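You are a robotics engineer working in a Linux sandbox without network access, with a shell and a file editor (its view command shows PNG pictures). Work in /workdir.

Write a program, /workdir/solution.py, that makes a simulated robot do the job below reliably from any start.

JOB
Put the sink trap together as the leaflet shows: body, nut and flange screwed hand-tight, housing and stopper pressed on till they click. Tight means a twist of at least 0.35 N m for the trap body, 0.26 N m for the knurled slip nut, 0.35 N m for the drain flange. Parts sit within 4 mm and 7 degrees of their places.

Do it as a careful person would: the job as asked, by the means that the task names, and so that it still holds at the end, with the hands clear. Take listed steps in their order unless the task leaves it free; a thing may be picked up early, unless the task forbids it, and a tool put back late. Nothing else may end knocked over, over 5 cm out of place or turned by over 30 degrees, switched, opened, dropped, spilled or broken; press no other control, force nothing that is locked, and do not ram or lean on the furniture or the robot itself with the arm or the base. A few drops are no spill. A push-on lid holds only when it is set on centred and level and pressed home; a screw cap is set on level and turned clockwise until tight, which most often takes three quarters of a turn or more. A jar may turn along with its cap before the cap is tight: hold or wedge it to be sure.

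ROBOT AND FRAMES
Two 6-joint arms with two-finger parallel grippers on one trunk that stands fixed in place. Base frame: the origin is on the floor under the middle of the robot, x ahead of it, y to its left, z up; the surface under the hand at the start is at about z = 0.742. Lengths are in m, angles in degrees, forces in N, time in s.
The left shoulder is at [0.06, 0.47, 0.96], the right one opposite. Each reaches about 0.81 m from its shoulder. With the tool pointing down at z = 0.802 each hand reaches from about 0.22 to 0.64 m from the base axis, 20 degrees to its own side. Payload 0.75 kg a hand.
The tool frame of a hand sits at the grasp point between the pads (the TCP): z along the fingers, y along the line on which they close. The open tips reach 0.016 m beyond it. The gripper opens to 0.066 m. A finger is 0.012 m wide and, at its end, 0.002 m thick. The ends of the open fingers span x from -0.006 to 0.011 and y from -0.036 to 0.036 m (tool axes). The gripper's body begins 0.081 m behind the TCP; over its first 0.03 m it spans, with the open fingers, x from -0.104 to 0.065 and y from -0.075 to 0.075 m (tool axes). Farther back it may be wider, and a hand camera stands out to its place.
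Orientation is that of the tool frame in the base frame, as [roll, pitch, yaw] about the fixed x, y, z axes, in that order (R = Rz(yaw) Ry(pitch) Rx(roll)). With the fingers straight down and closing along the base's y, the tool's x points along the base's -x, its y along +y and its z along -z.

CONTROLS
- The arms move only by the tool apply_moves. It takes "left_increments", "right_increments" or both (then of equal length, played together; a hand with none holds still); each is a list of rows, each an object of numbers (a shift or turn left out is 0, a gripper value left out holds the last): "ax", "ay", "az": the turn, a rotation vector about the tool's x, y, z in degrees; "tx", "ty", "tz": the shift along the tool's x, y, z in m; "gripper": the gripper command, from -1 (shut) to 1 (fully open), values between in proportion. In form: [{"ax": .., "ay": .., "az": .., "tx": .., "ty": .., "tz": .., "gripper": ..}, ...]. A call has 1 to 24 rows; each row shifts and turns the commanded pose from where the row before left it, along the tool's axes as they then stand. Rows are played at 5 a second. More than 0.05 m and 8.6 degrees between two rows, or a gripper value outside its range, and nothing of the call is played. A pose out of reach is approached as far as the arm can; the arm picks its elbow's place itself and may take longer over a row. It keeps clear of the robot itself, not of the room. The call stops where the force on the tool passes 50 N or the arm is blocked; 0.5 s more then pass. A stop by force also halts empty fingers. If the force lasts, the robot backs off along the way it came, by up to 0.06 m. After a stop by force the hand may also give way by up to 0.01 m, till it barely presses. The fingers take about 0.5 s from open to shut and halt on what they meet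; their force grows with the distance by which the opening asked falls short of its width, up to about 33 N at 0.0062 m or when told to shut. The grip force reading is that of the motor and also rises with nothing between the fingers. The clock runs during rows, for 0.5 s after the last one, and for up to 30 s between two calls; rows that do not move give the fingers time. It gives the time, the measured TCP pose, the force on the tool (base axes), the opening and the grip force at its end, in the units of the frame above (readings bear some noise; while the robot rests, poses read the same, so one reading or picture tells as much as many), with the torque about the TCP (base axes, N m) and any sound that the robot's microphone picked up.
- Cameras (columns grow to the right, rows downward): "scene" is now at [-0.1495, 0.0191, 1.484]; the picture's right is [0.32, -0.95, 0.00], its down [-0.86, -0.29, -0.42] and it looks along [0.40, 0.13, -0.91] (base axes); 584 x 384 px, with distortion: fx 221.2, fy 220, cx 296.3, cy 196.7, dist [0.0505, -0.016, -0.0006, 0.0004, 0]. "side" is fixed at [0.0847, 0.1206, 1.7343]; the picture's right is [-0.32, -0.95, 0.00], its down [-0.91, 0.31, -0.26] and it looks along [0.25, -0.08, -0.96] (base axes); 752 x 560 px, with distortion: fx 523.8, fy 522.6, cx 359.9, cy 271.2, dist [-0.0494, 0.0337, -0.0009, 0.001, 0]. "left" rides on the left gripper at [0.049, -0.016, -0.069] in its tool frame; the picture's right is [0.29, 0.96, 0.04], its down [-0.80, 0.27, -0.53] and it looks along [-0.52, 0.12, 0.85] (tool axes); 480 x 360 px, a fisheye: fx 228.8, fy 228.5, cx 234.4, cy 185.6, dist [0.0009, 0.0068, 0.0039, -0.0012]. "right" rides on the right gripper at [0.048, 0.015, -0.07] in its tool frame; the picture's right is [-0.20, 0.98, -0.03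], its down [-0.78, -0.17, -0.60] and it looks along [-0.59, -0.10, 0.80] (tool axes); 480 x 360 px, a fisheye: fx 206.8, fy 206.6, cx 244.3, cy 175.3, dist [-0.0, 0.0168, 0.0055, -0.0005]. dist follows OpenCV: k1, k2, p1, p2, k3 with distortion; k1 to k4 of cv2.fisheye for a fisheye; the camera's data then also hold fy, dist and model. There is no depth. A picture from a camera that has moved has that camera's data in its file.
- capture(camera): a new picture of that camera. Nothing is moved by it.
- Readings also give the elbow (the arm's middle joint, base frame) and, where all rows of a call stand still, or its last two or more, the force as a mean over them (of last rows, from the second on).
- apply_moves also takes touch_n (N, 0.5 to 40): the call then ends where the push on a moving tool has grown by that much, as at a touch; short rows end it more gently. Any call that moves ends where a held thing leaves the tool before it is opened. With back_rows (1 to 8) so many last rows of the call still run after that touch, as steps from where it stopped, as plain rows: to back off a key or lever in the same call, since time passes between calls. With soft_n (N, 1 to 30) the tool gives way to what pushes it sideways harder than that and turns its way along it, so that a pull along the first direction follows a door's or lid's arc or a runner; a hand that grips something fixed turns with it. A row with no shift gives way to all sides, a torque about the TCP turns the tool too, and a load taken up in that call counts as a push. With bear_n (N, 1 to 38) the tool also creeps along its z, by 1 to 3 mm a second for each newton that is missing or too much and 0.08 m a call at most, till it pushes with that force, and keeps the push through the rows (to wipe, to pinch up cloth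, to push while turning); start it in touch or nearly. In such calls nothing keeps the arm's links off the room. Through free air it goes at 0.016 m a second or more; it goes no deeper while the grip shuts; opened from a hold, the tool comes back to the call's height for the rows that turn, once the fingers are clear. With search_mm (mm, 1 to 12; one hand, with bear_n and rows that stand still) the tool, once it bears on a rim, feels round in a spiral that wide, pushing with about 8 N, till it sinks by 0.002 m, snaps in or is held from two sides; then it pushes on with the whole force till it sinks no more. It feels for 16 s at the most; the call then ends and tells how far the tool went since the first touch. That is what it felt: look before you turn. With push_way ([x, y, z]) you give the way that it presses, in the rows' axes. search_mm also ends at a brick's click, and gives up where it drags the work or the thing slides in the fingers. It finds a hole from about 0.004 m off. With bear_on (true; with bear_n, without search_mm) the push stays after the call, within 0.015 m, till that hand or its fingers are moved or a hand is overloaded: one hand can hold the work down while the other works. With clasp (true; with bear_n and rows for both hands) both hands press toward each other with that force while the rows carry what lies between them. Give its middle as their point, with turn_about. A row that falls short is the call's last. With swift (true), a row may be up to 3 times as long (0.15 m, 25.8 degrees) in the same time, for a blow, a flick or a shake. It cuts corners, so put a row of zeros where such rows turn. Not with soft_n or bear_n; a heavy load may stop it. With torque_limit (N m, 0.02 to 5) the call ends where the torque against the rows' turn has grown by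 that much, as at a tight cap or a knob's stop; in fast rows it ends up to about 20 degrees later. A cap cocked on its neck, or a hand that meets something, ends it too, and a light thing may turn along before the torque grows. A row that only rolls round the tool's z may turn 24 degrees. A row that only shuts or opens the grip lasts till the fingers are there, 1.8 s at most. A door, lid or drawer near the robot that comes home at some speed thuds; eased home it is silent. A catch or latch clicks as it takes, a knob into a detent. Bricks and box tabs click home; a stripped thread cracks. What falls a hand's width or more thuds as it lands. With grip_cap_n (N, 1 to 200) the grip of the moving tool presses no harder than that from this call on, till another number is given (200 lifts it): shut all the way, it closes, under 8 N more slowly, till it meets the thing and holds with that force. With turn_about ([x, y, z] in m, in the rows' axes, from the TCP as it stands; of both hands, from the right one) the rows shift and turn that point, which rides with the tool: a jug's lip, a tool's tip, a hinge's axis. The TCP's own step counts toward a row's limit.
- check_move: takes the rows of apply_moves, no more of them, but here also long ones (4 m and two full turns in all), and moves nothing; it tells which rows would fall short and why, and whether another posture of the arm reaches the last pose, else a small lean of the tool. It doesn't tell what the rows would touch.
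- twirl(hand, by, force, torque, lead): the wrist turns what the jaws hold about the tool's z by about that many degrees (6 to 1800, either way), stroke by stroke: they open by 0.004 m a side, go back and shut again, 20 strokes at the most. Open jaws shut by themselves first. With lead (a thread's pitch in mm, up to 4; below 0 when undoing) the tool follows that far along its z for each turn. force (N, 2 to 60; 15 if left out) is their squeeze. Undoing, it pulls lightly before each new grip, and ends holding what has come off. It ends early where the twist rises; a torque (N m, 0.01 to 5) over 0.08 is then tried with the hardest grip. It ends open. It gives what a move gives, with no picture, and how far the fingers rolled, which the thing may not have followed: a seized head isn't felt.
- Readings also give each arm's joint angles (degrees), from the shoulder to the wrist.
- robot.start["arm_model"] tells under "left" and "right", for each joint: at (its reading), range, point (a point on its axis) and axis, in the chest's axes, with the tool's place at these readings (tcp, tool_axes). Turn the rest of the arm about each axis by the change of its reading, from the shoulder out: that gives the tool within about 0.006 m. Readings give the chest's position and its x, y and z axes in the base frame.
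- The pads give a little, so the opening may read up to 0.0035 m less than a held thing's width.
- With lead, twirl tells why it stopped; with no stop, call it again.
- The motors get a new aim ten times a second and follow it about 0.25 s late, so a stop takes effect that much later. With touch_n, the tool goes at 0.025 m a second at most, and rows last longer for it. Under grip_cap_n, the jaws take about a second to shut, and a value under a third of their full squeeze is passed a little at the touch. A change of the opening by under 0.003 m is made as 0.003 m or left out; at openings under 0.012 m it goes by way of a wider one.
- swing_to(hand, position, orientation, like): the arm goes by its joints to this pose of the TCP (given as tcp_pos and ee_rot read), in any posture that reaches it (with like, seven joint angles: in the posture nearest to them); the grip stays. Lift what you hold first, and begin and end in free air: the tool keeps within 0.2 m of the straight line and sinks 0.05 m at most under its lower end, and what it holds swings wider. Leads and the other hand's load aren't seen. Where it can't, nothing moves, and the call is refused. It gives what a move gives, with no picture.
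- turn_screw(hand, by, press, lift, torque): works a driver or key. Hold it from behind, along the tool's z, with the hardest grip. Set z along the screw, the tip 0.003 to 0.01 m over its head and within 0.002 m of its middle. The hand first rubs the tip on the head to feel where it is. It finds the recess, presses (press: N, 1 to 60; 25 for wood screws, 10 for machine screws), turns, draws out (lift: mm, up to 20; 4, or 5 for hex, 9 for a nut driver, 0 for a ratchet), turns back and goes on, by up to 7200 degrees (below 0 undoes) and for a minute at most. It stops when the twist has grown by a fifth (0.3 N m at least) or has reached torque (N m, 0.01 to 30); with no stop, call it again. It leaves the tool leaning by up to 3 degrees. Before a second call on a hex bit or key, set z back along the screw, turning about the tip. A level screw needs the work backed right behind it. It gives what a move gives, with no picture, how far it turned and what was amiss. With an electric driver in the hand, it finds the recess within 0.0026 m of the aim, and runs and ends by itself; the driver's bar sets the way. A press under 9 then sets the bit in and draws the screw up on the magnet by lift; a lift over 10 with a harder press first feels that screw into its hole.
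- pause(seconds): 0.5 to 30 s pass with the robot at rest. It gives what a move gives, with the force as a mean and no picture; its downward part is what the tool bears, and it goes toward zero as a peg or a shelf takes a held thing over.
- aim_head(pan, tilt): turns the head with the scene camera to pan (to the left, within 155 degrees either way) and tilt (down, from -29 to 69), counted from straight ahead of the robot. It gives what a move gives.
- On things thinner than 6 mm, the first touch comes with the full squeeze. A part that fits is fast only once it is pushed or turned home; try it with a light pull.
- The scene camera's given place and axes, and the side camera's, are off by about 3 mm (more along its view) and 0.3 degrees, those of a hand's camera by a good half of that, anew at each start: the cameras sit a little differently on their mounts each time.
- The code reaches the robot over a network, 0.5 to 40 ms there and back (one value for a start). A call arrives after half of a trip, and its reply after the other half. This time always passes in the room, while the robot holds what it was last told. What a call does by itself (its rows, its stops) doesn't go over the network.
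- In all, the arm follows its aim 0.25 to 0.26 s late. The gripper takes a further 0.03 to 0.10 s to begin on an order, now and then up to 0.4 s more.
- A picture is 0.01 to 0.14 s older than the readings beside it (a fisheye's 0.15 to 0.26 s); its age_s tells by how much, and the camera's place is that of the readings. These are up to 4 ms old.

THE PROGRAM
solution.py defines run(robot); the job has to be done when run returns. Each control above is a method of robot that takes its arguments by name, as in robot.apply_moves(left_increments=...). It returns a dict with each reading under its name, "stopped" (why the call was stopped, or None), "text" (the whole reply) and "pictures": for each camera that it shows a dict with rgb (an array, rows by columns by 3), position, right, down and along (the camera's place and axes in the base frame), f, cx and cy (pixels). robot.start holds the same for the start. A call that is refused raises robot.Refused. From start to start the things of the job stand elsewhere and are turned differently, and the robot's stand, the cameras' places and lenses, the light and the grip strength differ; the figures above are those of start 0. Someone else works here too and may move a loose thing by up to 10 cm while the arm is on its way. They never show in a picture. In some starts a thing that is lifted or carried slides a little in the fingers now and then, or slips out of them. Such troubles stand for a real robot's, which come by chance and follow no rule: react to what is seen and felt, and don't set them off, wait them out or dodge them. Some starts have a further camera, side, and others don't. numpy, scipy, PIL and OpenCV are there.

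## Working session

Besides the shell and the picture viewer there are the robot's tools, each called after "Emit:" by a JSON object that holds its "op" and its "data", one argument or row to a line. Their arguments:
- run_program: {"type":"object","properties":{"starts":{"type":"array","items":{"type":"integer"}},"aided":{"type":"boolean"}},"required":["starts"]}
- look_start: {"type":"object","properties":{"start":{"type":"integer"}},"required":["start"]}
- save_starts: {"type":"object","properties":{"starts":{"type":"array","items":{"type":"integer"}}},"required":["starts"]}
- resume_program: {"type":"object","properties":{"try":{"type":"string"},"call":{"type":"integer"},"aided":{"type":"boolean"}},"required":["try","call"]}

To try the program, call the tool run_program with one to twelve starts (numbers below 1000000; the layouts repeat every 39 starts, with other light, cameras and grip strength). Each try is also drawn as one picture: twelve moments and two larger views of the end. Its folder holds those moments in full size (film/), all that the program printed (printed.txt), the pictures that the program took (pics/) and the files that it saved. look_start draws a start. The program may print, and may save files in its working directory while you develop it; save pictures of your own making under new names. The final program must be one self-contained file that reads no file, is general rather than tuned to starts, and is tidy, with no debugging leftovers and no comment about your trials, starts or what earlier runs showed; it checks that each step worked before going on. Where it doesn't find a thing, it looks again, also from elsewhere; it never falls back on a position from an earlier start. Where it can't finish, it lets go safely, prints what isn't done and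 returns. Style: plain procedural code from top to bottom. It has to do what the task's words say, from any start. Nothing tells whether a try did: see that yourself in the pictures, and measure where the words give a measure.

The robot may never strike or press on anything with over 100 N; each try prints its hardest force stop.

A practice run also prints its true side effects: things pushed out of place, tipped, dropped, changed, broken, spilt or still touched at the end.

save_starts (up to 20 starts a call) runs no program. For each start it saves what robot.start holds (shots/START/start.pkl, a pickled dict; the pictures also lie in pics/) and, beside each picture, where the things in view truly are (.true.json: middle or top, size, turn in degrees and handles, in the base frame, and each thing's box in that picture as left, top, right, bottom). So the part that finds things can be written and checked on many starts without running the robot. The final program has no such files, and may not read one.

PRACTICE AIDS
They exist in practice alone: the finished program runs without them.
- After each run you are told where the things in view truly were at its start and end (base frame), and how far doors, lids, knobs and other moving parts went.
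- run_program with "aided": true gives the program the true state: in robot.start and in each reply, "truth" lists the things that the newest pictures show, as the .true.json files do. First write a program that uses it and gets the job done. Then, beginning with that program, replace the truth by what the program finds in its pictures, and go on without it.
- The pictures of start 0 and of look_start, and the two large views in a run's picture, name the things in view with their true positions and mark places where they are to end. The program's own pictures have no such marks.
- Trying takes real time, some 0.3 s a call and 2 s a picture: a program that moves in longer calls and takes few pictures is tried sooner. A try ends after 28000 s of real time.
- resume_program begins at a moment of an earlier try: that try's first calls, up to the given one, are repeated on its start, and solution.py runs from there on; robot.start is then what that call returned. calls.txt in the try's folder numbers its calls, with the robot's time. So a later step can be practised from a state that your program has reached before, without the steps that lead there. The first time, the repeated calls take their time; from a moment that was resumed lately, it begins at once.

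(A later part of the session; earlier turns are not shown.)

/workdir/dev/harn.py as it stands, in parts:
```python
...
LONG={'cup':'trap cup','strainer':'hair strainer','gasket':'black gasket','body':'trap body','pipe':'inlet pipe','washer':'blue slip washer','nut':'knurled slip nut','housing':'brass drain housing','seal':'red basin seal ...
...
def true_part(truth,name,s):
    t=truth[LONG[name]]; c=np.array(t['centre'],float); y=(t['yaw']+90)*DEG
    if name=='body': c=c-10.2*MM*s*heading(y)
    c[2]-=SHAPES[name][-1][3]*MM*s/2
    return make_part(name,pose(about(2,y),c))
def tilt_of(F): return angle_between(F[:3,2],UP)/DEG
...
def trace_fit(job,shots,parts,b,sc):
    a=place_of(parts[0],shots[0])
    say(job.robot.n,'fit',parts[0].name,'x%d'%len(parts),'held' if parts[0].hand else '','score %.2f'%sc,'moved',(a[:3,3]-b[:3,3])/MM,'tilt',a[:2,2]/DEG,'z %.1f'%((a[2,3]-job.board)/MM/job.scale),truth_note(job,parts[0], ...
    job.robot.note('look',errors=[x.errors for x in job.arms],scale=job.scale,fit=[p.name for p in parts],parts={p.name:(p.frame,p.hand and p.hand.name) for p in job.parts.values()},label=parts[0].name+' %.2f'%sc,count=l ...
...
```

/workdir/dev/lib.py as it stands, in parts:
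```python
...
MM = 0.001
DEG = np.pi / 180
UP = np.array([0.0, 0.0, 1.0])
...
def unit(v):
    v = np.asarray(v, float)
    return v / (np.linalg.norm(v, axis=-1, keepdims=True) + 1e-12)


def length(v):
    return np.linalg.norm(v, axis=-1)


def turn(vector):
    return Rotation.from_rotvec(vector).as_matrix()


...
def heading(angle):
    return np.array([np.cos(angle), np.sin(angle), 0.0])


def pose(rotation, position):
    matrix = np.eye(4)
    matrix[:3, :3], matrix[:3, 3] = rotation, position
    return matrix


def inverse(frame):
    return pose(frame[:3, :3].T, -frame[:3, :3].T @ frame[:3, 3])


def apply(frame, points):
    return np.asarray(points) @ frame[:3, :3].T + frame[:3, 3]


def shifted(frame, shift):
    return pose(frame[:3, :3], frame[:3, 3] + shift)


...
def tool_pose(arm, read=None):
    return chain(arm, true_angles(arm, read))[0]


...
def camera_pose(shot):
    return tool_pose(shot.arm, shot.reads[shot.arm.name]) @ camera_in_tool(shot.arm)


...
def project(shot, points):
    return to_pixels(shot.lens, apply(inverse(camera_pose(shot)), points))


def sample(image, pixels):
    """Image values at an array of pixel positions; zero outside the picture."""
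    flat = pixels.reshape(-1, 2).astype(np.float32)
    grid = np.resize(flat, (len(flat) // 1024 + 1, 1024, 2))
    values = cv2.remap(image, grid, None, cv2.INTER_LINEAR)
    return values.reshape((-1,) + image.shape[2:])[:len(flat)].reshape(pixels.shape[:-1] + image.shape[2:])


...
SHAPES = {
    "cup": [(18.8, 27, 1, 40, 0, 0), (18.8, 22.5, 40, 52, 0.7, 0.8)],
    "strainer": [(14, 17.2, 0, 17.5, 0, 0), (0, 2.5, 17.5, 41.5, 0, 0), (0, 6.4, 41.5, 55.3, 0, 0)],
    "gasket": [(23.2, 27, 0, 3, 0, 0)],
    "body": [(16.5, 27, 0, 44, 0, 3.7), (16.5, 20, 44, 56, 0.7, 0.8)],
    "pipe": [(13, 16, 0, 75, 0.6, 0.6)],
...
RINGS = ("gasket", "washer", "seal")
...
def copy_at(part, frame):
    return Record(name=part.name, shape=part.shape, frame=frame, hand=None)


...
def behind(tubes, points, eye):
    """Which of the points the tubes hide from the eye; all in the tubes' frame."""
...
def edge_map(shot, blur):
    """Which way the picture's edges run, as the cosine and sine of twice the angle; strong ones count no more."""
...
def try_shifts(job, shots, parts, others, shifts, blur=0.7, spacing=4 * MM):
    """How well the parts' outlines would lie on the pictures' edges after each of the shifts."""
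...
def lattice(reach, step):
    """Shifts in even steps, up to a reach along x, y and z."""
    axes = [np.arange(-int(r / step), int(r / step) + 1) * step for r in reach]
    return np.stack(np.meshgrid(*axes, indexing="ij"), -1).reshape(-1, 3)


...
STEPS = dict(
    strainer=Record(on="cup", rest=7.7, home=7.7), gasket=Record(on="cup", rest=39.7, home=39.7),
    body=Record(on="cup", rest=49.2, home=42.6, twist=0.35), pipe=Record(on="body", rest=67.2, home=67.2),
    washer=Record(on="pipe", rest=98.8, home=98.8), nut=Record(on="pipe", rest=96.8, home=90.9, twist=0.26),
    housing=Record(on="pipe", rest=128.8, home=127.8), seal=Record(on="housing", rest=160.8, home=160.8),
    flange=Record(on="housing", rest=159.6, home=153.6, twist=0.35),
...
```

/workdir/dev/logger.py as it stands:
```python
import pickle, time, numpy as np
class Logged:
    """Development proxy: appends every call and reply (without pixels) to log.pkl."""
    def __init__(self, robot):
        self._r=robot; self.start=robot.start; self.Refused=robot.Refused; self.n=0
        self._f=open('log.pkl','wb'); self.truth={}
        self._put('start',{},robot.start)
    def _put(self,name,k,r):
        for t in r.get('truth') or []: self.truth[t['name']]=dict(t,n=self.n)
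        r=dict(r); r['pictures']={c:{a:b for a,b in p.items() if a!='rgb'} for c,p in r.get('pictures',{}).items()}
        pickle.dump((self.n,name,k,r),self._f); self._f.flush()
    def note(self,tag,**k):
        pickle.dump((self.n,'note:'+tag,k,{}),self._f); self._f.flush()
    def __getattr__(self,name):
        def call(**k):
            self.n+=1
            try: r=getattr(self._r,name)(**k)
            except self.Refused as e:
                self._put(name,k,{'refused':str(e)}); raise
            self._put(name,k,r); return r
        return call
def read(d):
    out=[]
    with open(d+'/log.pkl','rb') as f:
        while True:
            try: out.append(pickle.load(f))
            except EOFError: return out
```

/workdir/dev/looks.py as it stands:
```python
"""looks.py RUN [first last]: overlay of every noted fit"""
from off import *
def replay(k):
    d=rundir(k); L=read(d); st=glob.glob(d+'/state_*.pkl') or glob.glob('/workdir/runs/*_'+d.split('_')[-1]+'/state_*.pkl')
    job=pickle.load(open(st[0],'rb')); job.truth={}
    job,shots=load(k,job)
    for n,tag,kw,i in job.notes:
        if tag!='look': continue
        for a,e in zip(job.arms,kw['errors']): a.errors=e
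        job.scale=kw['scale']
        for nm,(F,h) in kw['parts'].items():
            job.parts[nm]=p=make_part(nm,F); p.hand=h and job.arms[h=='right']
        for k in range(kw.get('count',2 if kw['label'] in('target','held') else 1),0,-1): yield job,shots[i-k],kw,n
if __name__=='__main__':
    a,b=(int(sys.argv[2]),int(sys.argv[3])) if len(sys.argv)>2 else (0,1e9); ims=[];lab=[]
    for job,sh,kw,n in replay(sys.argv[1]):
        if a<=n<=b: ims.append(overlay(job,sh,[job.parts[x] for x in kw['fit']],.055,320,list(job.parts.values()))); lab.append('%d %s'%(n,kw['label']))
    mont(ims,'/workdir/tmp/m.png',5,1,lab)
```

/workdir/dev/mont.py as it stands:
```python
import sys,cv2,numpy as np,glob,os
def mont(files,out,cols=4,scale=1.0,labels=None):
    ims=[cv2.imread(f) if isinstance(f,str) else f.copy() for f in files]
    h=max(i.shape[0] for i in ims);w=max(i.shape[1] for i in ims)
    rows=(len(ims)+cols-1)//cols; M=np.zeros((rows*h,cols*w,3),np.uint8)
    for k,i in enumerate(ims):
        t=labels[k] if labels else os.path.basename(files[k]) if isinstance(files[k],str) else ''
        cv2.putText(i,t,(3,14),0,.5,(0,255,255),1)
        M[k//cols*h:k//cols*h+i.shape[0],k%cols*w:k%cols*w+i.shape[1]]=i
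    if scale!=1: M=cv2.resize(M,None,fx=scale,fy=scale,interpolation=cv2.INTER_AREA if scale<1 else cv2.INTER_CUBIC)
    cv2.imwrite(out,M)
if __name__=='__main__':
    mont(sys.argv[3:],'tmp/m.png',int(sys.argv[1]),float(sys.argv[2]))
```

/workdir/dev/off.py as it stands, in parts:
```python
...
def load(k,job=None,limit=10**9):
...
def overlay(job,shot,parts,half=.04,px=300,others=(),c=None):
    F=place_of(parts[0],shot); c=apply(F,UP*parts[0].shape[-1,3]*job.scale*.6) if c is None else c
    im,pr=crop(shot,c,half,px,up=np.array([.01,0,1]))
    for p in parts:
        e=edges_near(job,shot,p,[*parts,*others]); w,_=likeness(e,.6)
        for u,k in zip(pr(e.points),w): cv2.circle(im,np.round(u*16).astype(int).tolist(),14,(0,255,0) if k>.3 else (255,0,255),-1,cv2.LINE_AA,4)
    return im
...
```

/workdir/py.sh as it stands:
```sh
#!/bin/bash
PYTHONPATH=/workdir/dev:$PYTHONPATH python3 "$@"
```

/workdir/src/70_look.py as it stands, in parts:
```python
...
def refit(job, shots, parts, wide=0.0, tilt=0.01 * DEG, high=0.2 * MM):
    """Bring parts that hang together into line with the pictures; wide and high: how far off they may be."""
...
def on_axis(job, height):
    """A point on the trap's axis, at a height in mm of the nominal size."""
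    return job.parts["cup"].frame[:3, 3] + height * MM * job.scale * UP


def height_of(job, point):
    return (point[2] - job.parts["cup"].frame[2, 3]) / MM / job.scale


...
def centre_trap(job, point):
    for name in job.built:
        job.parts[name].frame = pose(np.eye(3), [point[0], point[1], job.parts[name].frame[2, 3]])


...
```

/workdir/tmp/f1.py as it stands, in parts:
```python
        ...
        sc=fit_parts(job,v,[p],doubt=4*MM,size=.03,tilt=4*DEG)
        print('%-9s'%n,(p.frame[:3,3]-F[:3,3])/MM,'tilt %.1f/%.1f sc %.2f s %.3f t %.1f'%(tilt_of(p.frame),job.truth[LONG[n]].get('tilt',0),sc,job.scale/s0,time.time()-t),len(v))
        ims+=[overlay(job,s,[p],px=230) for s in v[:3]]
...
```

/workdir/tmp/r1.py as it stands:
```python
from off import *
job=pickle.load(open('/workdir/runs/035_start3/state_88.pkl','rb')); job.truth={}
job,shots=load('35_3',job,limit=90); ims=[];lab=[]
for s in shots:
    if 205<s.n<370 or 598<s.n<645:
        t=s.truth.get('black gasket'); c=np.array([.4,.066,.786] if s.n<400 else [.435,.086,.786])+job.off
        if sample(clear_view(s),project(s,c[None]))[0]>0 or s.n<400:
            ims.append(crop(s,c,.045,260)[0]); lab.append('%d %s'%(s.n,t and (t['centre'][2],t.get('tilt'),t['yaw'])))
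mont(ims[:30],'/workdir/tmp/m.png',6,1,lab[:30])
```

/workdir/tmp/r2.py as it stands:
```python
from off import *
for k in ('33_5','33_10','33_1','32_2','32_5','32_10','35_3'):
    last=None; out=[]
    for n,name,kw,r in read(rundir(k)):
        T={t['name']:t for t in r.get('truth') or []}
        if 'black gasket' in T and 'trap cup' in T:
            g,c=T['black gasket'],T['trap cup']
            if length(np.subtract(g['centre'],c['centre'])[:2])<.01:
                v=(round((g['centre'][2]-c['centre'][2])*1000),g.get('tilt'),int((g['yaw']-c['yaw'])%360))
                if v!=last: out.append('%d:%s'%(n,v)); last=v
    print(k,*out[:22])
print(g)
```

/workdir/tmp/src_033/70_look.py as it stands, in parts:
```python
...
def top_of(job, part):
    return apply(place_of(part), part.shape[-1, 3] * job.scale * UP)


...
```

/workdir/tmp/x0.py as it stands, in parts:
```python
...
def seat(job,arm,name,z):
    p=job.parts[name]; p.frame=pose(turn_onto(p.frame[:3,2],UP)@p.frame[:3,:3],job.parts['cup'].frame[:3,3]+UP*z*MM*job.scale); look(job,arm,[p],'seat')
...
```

```bash
cd /workdir && ls; ls runs | tr '\n' ' '; ./py.sh tmp/r2.py; ./py.sh tmp/r1.py
```

```text
__pycache__
build.sh
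dev
pics
py.sh
runs
shots
solution.py
src
start0
tmp
003_start15 004_start0 005_start1 006_start1 007_start1 008_start0 008_start15 008_start2 008_start3 008_start5 008_start8 009_start2 010_start2 011_start2 012_start2 013_start2 014_start2 015_start2 016_start2 017_start2 018_start2 019_start2 020_start2 021_start2 022_start2 023_start2 024_start2 025_start2 026_start2 027_start2 028_start2 029_start2 030_start2 031_start2 032_start10 032_start2 032_start5 033_start1 033_start10 033_start5 034_start3 035_start3 33_5 198:(45, 7, 138) 202:(59, 9, 157) 203:(42, 9, 157) 204:(39, 9, 157) 205:(38, 9, 157) 206:(36, 9, 157) 207:(35, 9, 157) 208:(33, 9, 157) 209:(30, 9, 157) 211:(28, 9, 157) 212:(27, 9, 157) 213:(25, 9, 157) 214:(22, 9, 157) 215:(22, 8, 157) 217:(22, 7, 157) 218:(22, 8, 157) 240:(22, 6, 157) 241:(20, 1, 157) 242:(17, 0, 157) 243:(15, 1, 157) 307:(15, 0, 157) 308:(15, 1, 157)
33_10 201:(63, 10, 138) 202:(48, 10, 139) 203:(46, 10, 139) 204:(44, 10, 139) 205:(42, 10, 139) 206:(39, 10, 139) 207:(37, 10, 139) 208:(36, 10, 139) 209:(34, 10, 139) 211:(32, 10, 139) 212:(30, 10, 139) 213:(28, 9, 139) 214:(27, 9, 139) 215:(26, 8, 139) 217:(16, 0, 137) 282:(17, 1, 137) 284:(16, 0, 137) 307:(17, 1, 137) 308:(16, 0, 137) 309:(16, 1, 137) 310:(16, 1, 138) 311:(16, 0, 138)
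33_1 207:(62, 8, 353) 208:(46, 8, 352) 209:(43, 8, 352) 210:(42, 8, 352) 211:(40, 8, 352) 212:(38, 8, 352) 213:(36, 8, 352) 214:(34, 8, 352) 216:(30, 8, 353) 217:(28, 8, 353) 218:(27, 8, 353) 219:(25, 8, 353) 220:(23, 9, 353) 221:(23, 8, 353) 223:(22, 9, 353) 245:(21, 8, 353) 246:(21, 2, 353) 247:(21, 1, 353) 249:(19, 1, 353) 251:(17, 1, 353) 252:(15, 1, 353) 289:(15, 2, 353)
32_2 201:(51, 4, 260) 205:(55, 9, 271) 206:(44, 9, 271) 207:(43, 9, 271) 208:(42, 9, 271) 209:(38, 9, 271) 210:(36, 9, 271) 213:(34, 9, 271) 214:(32, 9, 271) 215:(30, 9, 271) 216:(28, 9, 271) 217:(25, 9, 271) 220:(25, 9, 272) 245:(25, 8, 272) 246:(24, 7, 271)
32_5 205:(44, 8, 92) 209:(53, 9, 112) 210:(46, 8, 112) 211:(45, 9, 112) 212:(43, 9, 112) 213:(41, 9, 112) 214:(40, 9, 112) 216:(39, 9, 112) 217:(37, 9, 112) 218:(36, 9, 112) 220:(33, 9, 112) 222:(32, 9, 112) 223:(30, 9, 112) 225:(29, 9, 112) 227:(30, 9, 112) 229:(28, 9, 112) 231:(25, 9, 112) 233:(54, 9, 111) 234:(47, 8, 92) 238:(52, 9, 112) 239:(41, 9, 112) 240:(40, 9, 112)
32_10 203:(88, 30, 157) 204:(62, 30, 156) 208:(57, 10, 141) 209:(47, 10, 140) 210:(45, 10, 140) 211:(44, 10, 140) 213:(42, 10, 140) 214:(40, 10, 141) 215:(38, 10, 141) 216:(36, 10, 141) 218:(33, 10, 141) 219:(32, 10, 141) 220:(29, 10, 141) 221:(28, 10, 141) 222:(27, 9, 140) 223:(26, 9, 140) 225:(22, 12, 141) 252:(23, 11, 141) 253:(22, 10, 140) 254:(22, 11, 141)
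35_3 200:(61, 9, 81) 201:(44, 9, 81) 202:(42, 9, 81) 203:(40, 9, 81) 204:(39, 9, 81) 205:(37, 9, 81) 206:(34, 9, 81) 207:(33, 9, 81) 209:(31, 9, 81) 210:(29, 9, 81) 211:(27, 9, 81) 212:(25, 9, 81) 213:(23, 8, 81) 216:(23, 8, 80) 217:(20, 13, 77) 282:(20, 12, 77) 283:(20, 12, 78) 284:(20, 13, 78) 285:(20, 15, 77) 287:(20, 16, 77) 288:(20, 13, 77) 326:(20, 12, 77)
{'name': 'black gasket', 'centre': [0.505, 0.166, 0.786], 'size': [0.051, 0.051, 0.003], 'yaw': 24.0, 'tilt': 5, 'foot_top_z': [0.782, 0.79]}
```

View /workdir/tmp/m.png

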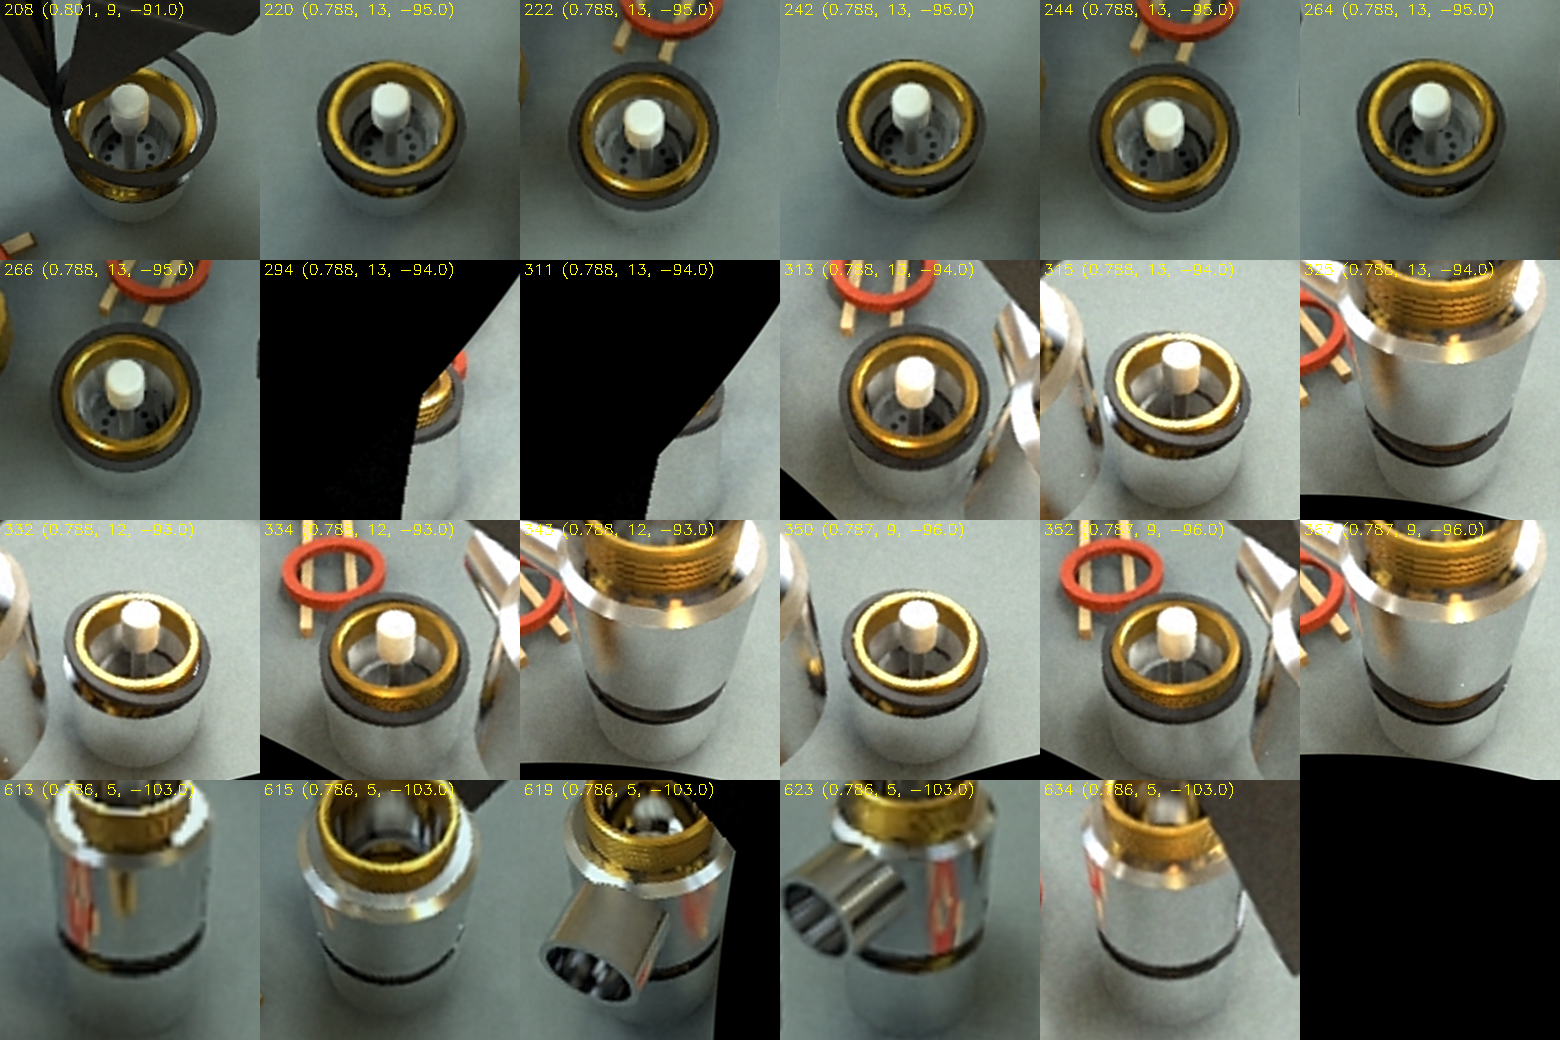

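```bash
cd /workdir && cat >> src/70_look.py <<'EOF'


def see_ring(job, ring, shots, seat, rim):
    """Find how high and how cocked a ring sits on its neck, between its seat and the neck's rim."""
    shifts = np.arange(0, rim[2] - seat[2] + 4 * MM, 1.2 * MM)[:, None] * UP
    frames = [pose(turn(tilt * DEG * heading(angle)), seat) for tilt in range(0, 17, 4)
              for angle in np.linspace(0, 2 * np.pi, 3 * tilt // 2 + 1, endpoint=False)]
    others = [job.parts[name] for name in job.built if name != ring.name]
    scores = np.array([try_shifts(job, shots, [copy_at(ring, frame)], others, shifts) for frame in frames])
    best, lift = np.unravel_index(scores.argmax(), scores.shape)
    ring.frame = shifted(frames[best], shifts[lift])
    return refit(job, shots, [ring], tilt=3 * DEG, high=1.5 * MM)
EOF
./build.sh tmp/t0.py; cat > tmp/r3.py <<'EOF'
from looks import *
import harn,lib
lib.trace_fit=lambda *a:None
ims=[];lab=[]
for k in sys.argv[1:]:
    last=None; pair=[]
    try:
      for job,sh,kw,n in replay(k):
        if kw.get('count')!=2: continue
        pair.append(sh)
        if len(pair)<2: continue
        shots,pair=pair,[]
        if len(kw['fit'])>1 or n==last or tool_pose(sh.arm,sh.reads[sh.arm.name])[2,2]>-.99 or sh.gap<.06: continue
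        for name in RINGS:
            st=STEPS[name]; ring=job.parts[name]
            if kw['fit'][0]!=st.on or length((ring.frame[:3,3]-on_axis(job,0))[:2])>.01 or ring.hand: continue
            job.built=list(SHAPES)[:list(SHAPES).index(name)+1]; centre_trap(job,job.parts[st.on].frame[:3,3]); last=n
            t0=time.time(); sc=see_ring(job,ring,shots,on_axis(job,st.home),top_of(job,job.parts[st.on]))
            t=sh.truth.get(LONG[name]); b=sh.truth.get(LONG[st.on])
            tz=t and b and ((true_part(sh.truth,name,job.scale).frame[2,3]-true_part(sh.truth,st.on,job.scale).frame[2,3])/MM/job.scale+(STEPS[st.on].home if st.on!='cup' else 0)-st.home)
            print(k,n,name,'score %.2f'%sc,'z %.1f'%(height_of(job,ring.frame[:3,3])-st.home),'tilt %.1f'%tilt_of(ring.frame),'high %.0f'%(np.arctan2(*-ring.frame[1::-1,2])/DEG),'held %.0f'%(job.parts[name].heading/DEG),'xy',(ring.frame[:3,3]-on_axis(job,0))[:2]/MM,'| true z',tz and round(tz,1),t and t.get('tilt'),'%.1fs'%(time.time()-t0))
            for s in shots: ims.append(overlay(job,s,[ring],.04,260,list(job.parts.values()))); lab.append('%s %d'%(k,n))
    except Exception as e: print(k,'ERR',repr(e))
mont(ims[:36],'/workdir/tmp/m.png',6,1,lab[:36])
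EOF
./py.sh tmp/r3.py 35_3 33_1 33_5 33_10 32_2 32_10 31_2 30_2 29_2 28_2 27_2
```

```text
35_3 222 gasket score 0.55 z 1.8 tilt 11.5 high 16 held 0 xy [ 0.34  0.36] | true z 5.9 13 0.2s
35_3 244 gasket score 0.53 z 2.0 tilt 16.0 high 32 held 0 xy [ 0.23  0.05] | true z 5.9 13 0.2s
35_3 266 gasket score 0.54 z 1.6 tilt 4.0 high -25 held 0 xy [ 0.24 -0.15] | true z 5.9 13 0.2s
33_1 231 gasket score 0.55 z 0.2 tilt 11.9 high 74 held 0 xy [-0.14  0.01] | true z 7.9 9 0.2s
33_5 226 gasket score 0.47 z 2.1 tilt 17.1 high -66 held 0 xy [-0.23 -0.05] | true z 7.6 8 0.2s
33_10 223 gasket score 0.53 z -0.6 tilt 6.3 high 164 held 0 xy [ 0.05  0.31] | true z 0.1 0 0.2s
32_2 228 gasket score 0.52 z 2.2 tilt 10.9 high -67 held 0 xy [ 0.08 -0.03] | true z 8.5 9 0.2s
32_10 231 gasket score 0.42 z -0.9 tilt 14.1 high -156 held 0 xy [ 0.13  0.01] | true z 5.9 12 0.2s
```

View /workdir/tmp/m.png

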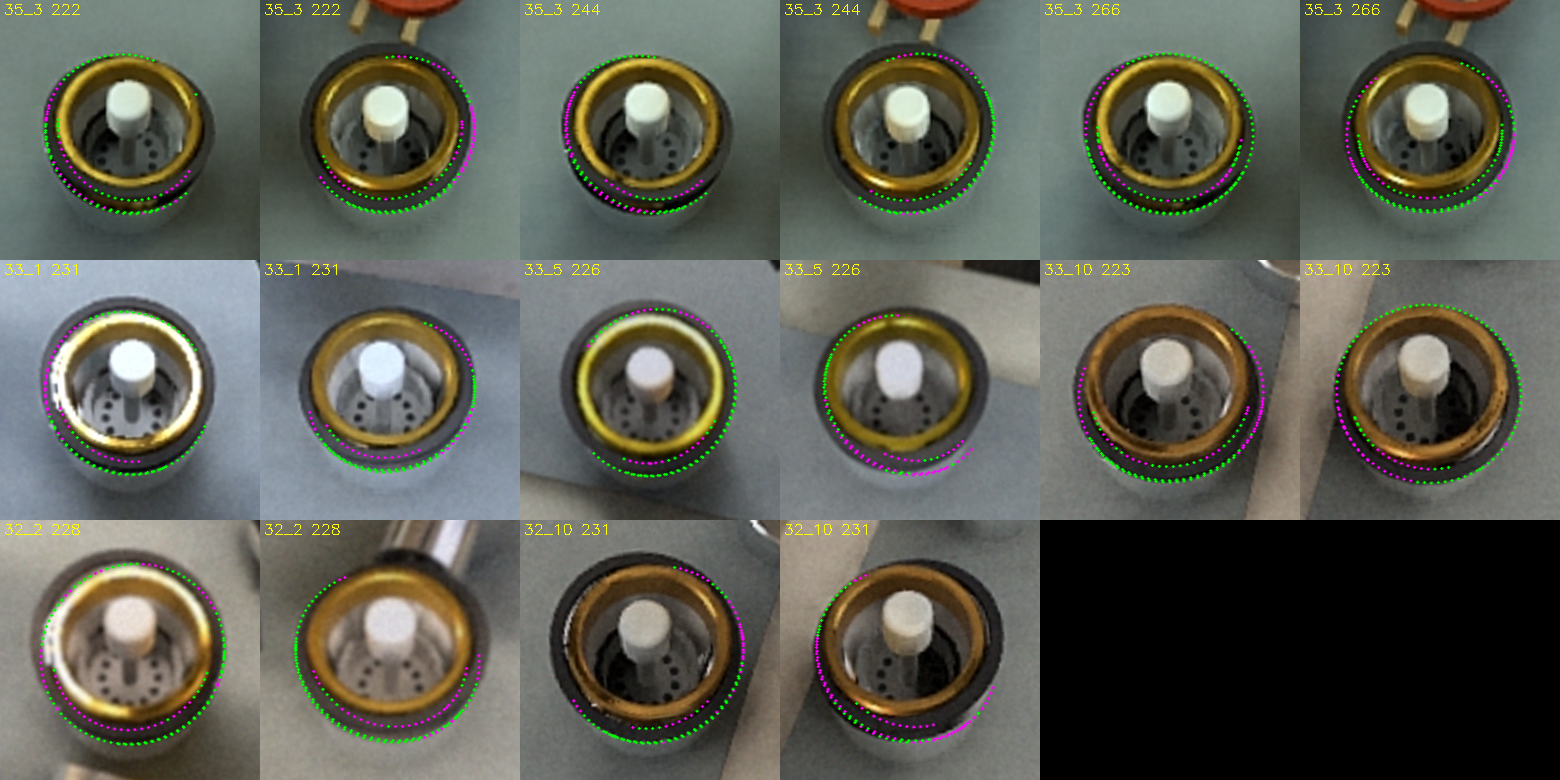

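```bash
cd /workdir && cat > tmp/r4.py <<'EOF'
"""collect look_down pairs over rings into a pickle"""
from looks import *
import copy
out=[]
for k in sys.argv[1:]:
    last=None; pair=[]
    try:
      for job,sh,kw,n in replay(k):
        if kw.get('count')!=2: continue
        pair.append(sh)
        if len(pair)<2: continue
        shots,pair=pair,[]
        if len(kw['fit'])>1 or n==last or tool_pose(sh.arm,sh.reads[sh.arm.name])[2,2]>-.99 or sh.gap<.06: continue
        for name in RINGS:
            st=STEPS[name]; ring=job.parts[name]
            if kw['fit'][0]!=st.on or length((ring.frame[:3,3]-on_axis(job,0))[:2])>.01 or ring.hand: continue
            job.built=list(SHAPES)[:list(SHAPES).index(name)+1]; centre_trap(job,job.parts[st.on].frame[:3,3]); last=n
            t=sh.truth.get(LONG[name]); b=sh.truth.get(LONG[st.on])
            tz=t and b and ((true_part(sh.truth,name,job.scale).frame[2,3]-true_part(sh.truth,st.on,job.scale).frame[2,3])/MM/job.scale+(STEPS[st.on].home if st.on!='cup' else 0)-st.home)
            j=Record(arms=job.arms,parts=job.parts,scale=job.scale,built=job.built,board=job.board)
            out.append(copy.deepcopy(('%s %d'%(k,n),name,j,shots,tz,t and t.get('tilt')))); print(k,n,name)
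    except Exception as e: print(k,'ERR',repr(e))
pickle.dump(out,open('/workdir/tmp/rings.pkl','wb'))
EOF
./py.sh tmp/r4.py 35_3 33_1 33_5 33_10 32_2 32_10; cat > tmp/r5.py <<'EOF'
from off import *
ims=[];lab=[]
for tag,name,job,shots,tz,tt in pickle.load(open('/workdir/tmp/rings.pkl','rb')):
    st=STEPS[name]; ring=job.parts[name]; base=job.parts[st.on]
    ang=np.arange(72)*5*DEG; zs=np.arange(-3,20,.4)
    out=np.array([heading(a) for a in ang])
    P=on_axis(job,st.home+2.6)+ring.shape[0,1]*job.scale*out+zs[:,None,None]*MM*job.scale*UP
    E=0; cols=[]
    for s in shots:
        uv=project(s,P); al=unit(project(s,P+.1*MM*np.cross(UP,out))-uv)
        want=np.stack([al[...,0]**2-al[...,1]**2,2*al.prod(-1)],-1)
        eye=camera_pose(s)[:3,3]; into=inverse(base.frame)
        hid=behind(base.shape*job.scale+np.array([0,1,0,.5,0,0])*MM*(base.shape[:,1:2]<.025),apply(into,P.reshape(-1,3)),apply(into,eye)).reshape(P.shape[:2])
        e=((sample(edge_map(s,.7),uv)*want).sum(-1)-.2)*~hid
        E=E+e; cols+= [sample(s.rgb,uv)[::-1,:,::-1],np.dstack([np.clip(e[::-1]*150+80,0,255).astype('u1')]*3)]
    C=lattice((10,8,8),.5)+[8,0,0]
    Z=C@np.c_[np.ones(72),out[:,:2]].T
    ok=(Z.min(1)>-2.5)&(Z.max(1)<19)
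    C,Z=C[ok],Z[ok]
    S=E[np.round((Z+3)/.4).astype(int),np.arange(72)].mean(1)
    b=S.argmax(); flat=S[abs(Z).max(1)<2].max()
    print(tag,name,'z %.1f tilt %.1f high %.0f'%(C[b,0],np.arcsin(length(C[b,1:])/27)/DEG,np.arctan2(C[b,2],C[b,1])/DEG),'score %.2f flat %.2f'%(S[b],flat),'| true %.1f'%tz,tt)
    ims.append(cv2.resize(np.vstack(cols),None,fx=5,fy=2,interpolation=cv2.INTER_NEAREST)); lab.append(tag)
mont(ims,'/workdir/tmp/m.png',4,1,lab)
EOF
./py.sh tmp/r5.py
```

```text
35_3 222 gasket
35_3 244 gasket
35_3 266 gasket
33_1 231 gasket
33_5 226 gasket
33_10 223 gasket
32_2 228 gasket
32_10 231 gasket
35_3 222 gasket z 4.0 tilt 5.7 high 22 score 0.66 flat 0.49 | true 5.9 13
35_3 244 gasket z 3.5 tilt 3.8 high 34 score 0.63 flat 0.52 | true 5.9 13
35_3 266 gasket z 4.0 tilt 4.8 high 27 score 0.71 flat 0.57 | true 5.9 13
33_1 231 gasket z 7.5 tilt 9.2 high 36 score 0.74 flat 0.46 | true 7.9 9
33_5 226 gasket z 7.0 tilt 10.5 high 66 score 0.64 flat 0.38 | true 7.6 8
33_10 223 gasket z 0.0 tilt 5.3 high 127 score 0.45 flat 0.44 | true 0.1 0
32_2 228 gasket z 8.5 tilt 11.4 high 49 score 0.82 flat 0.62 | true 8.5 9
32_10 231 gasket z 6.5 tilt 9.7 high 6 score 0.55 flat 0.39 | true 5.9 12
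```

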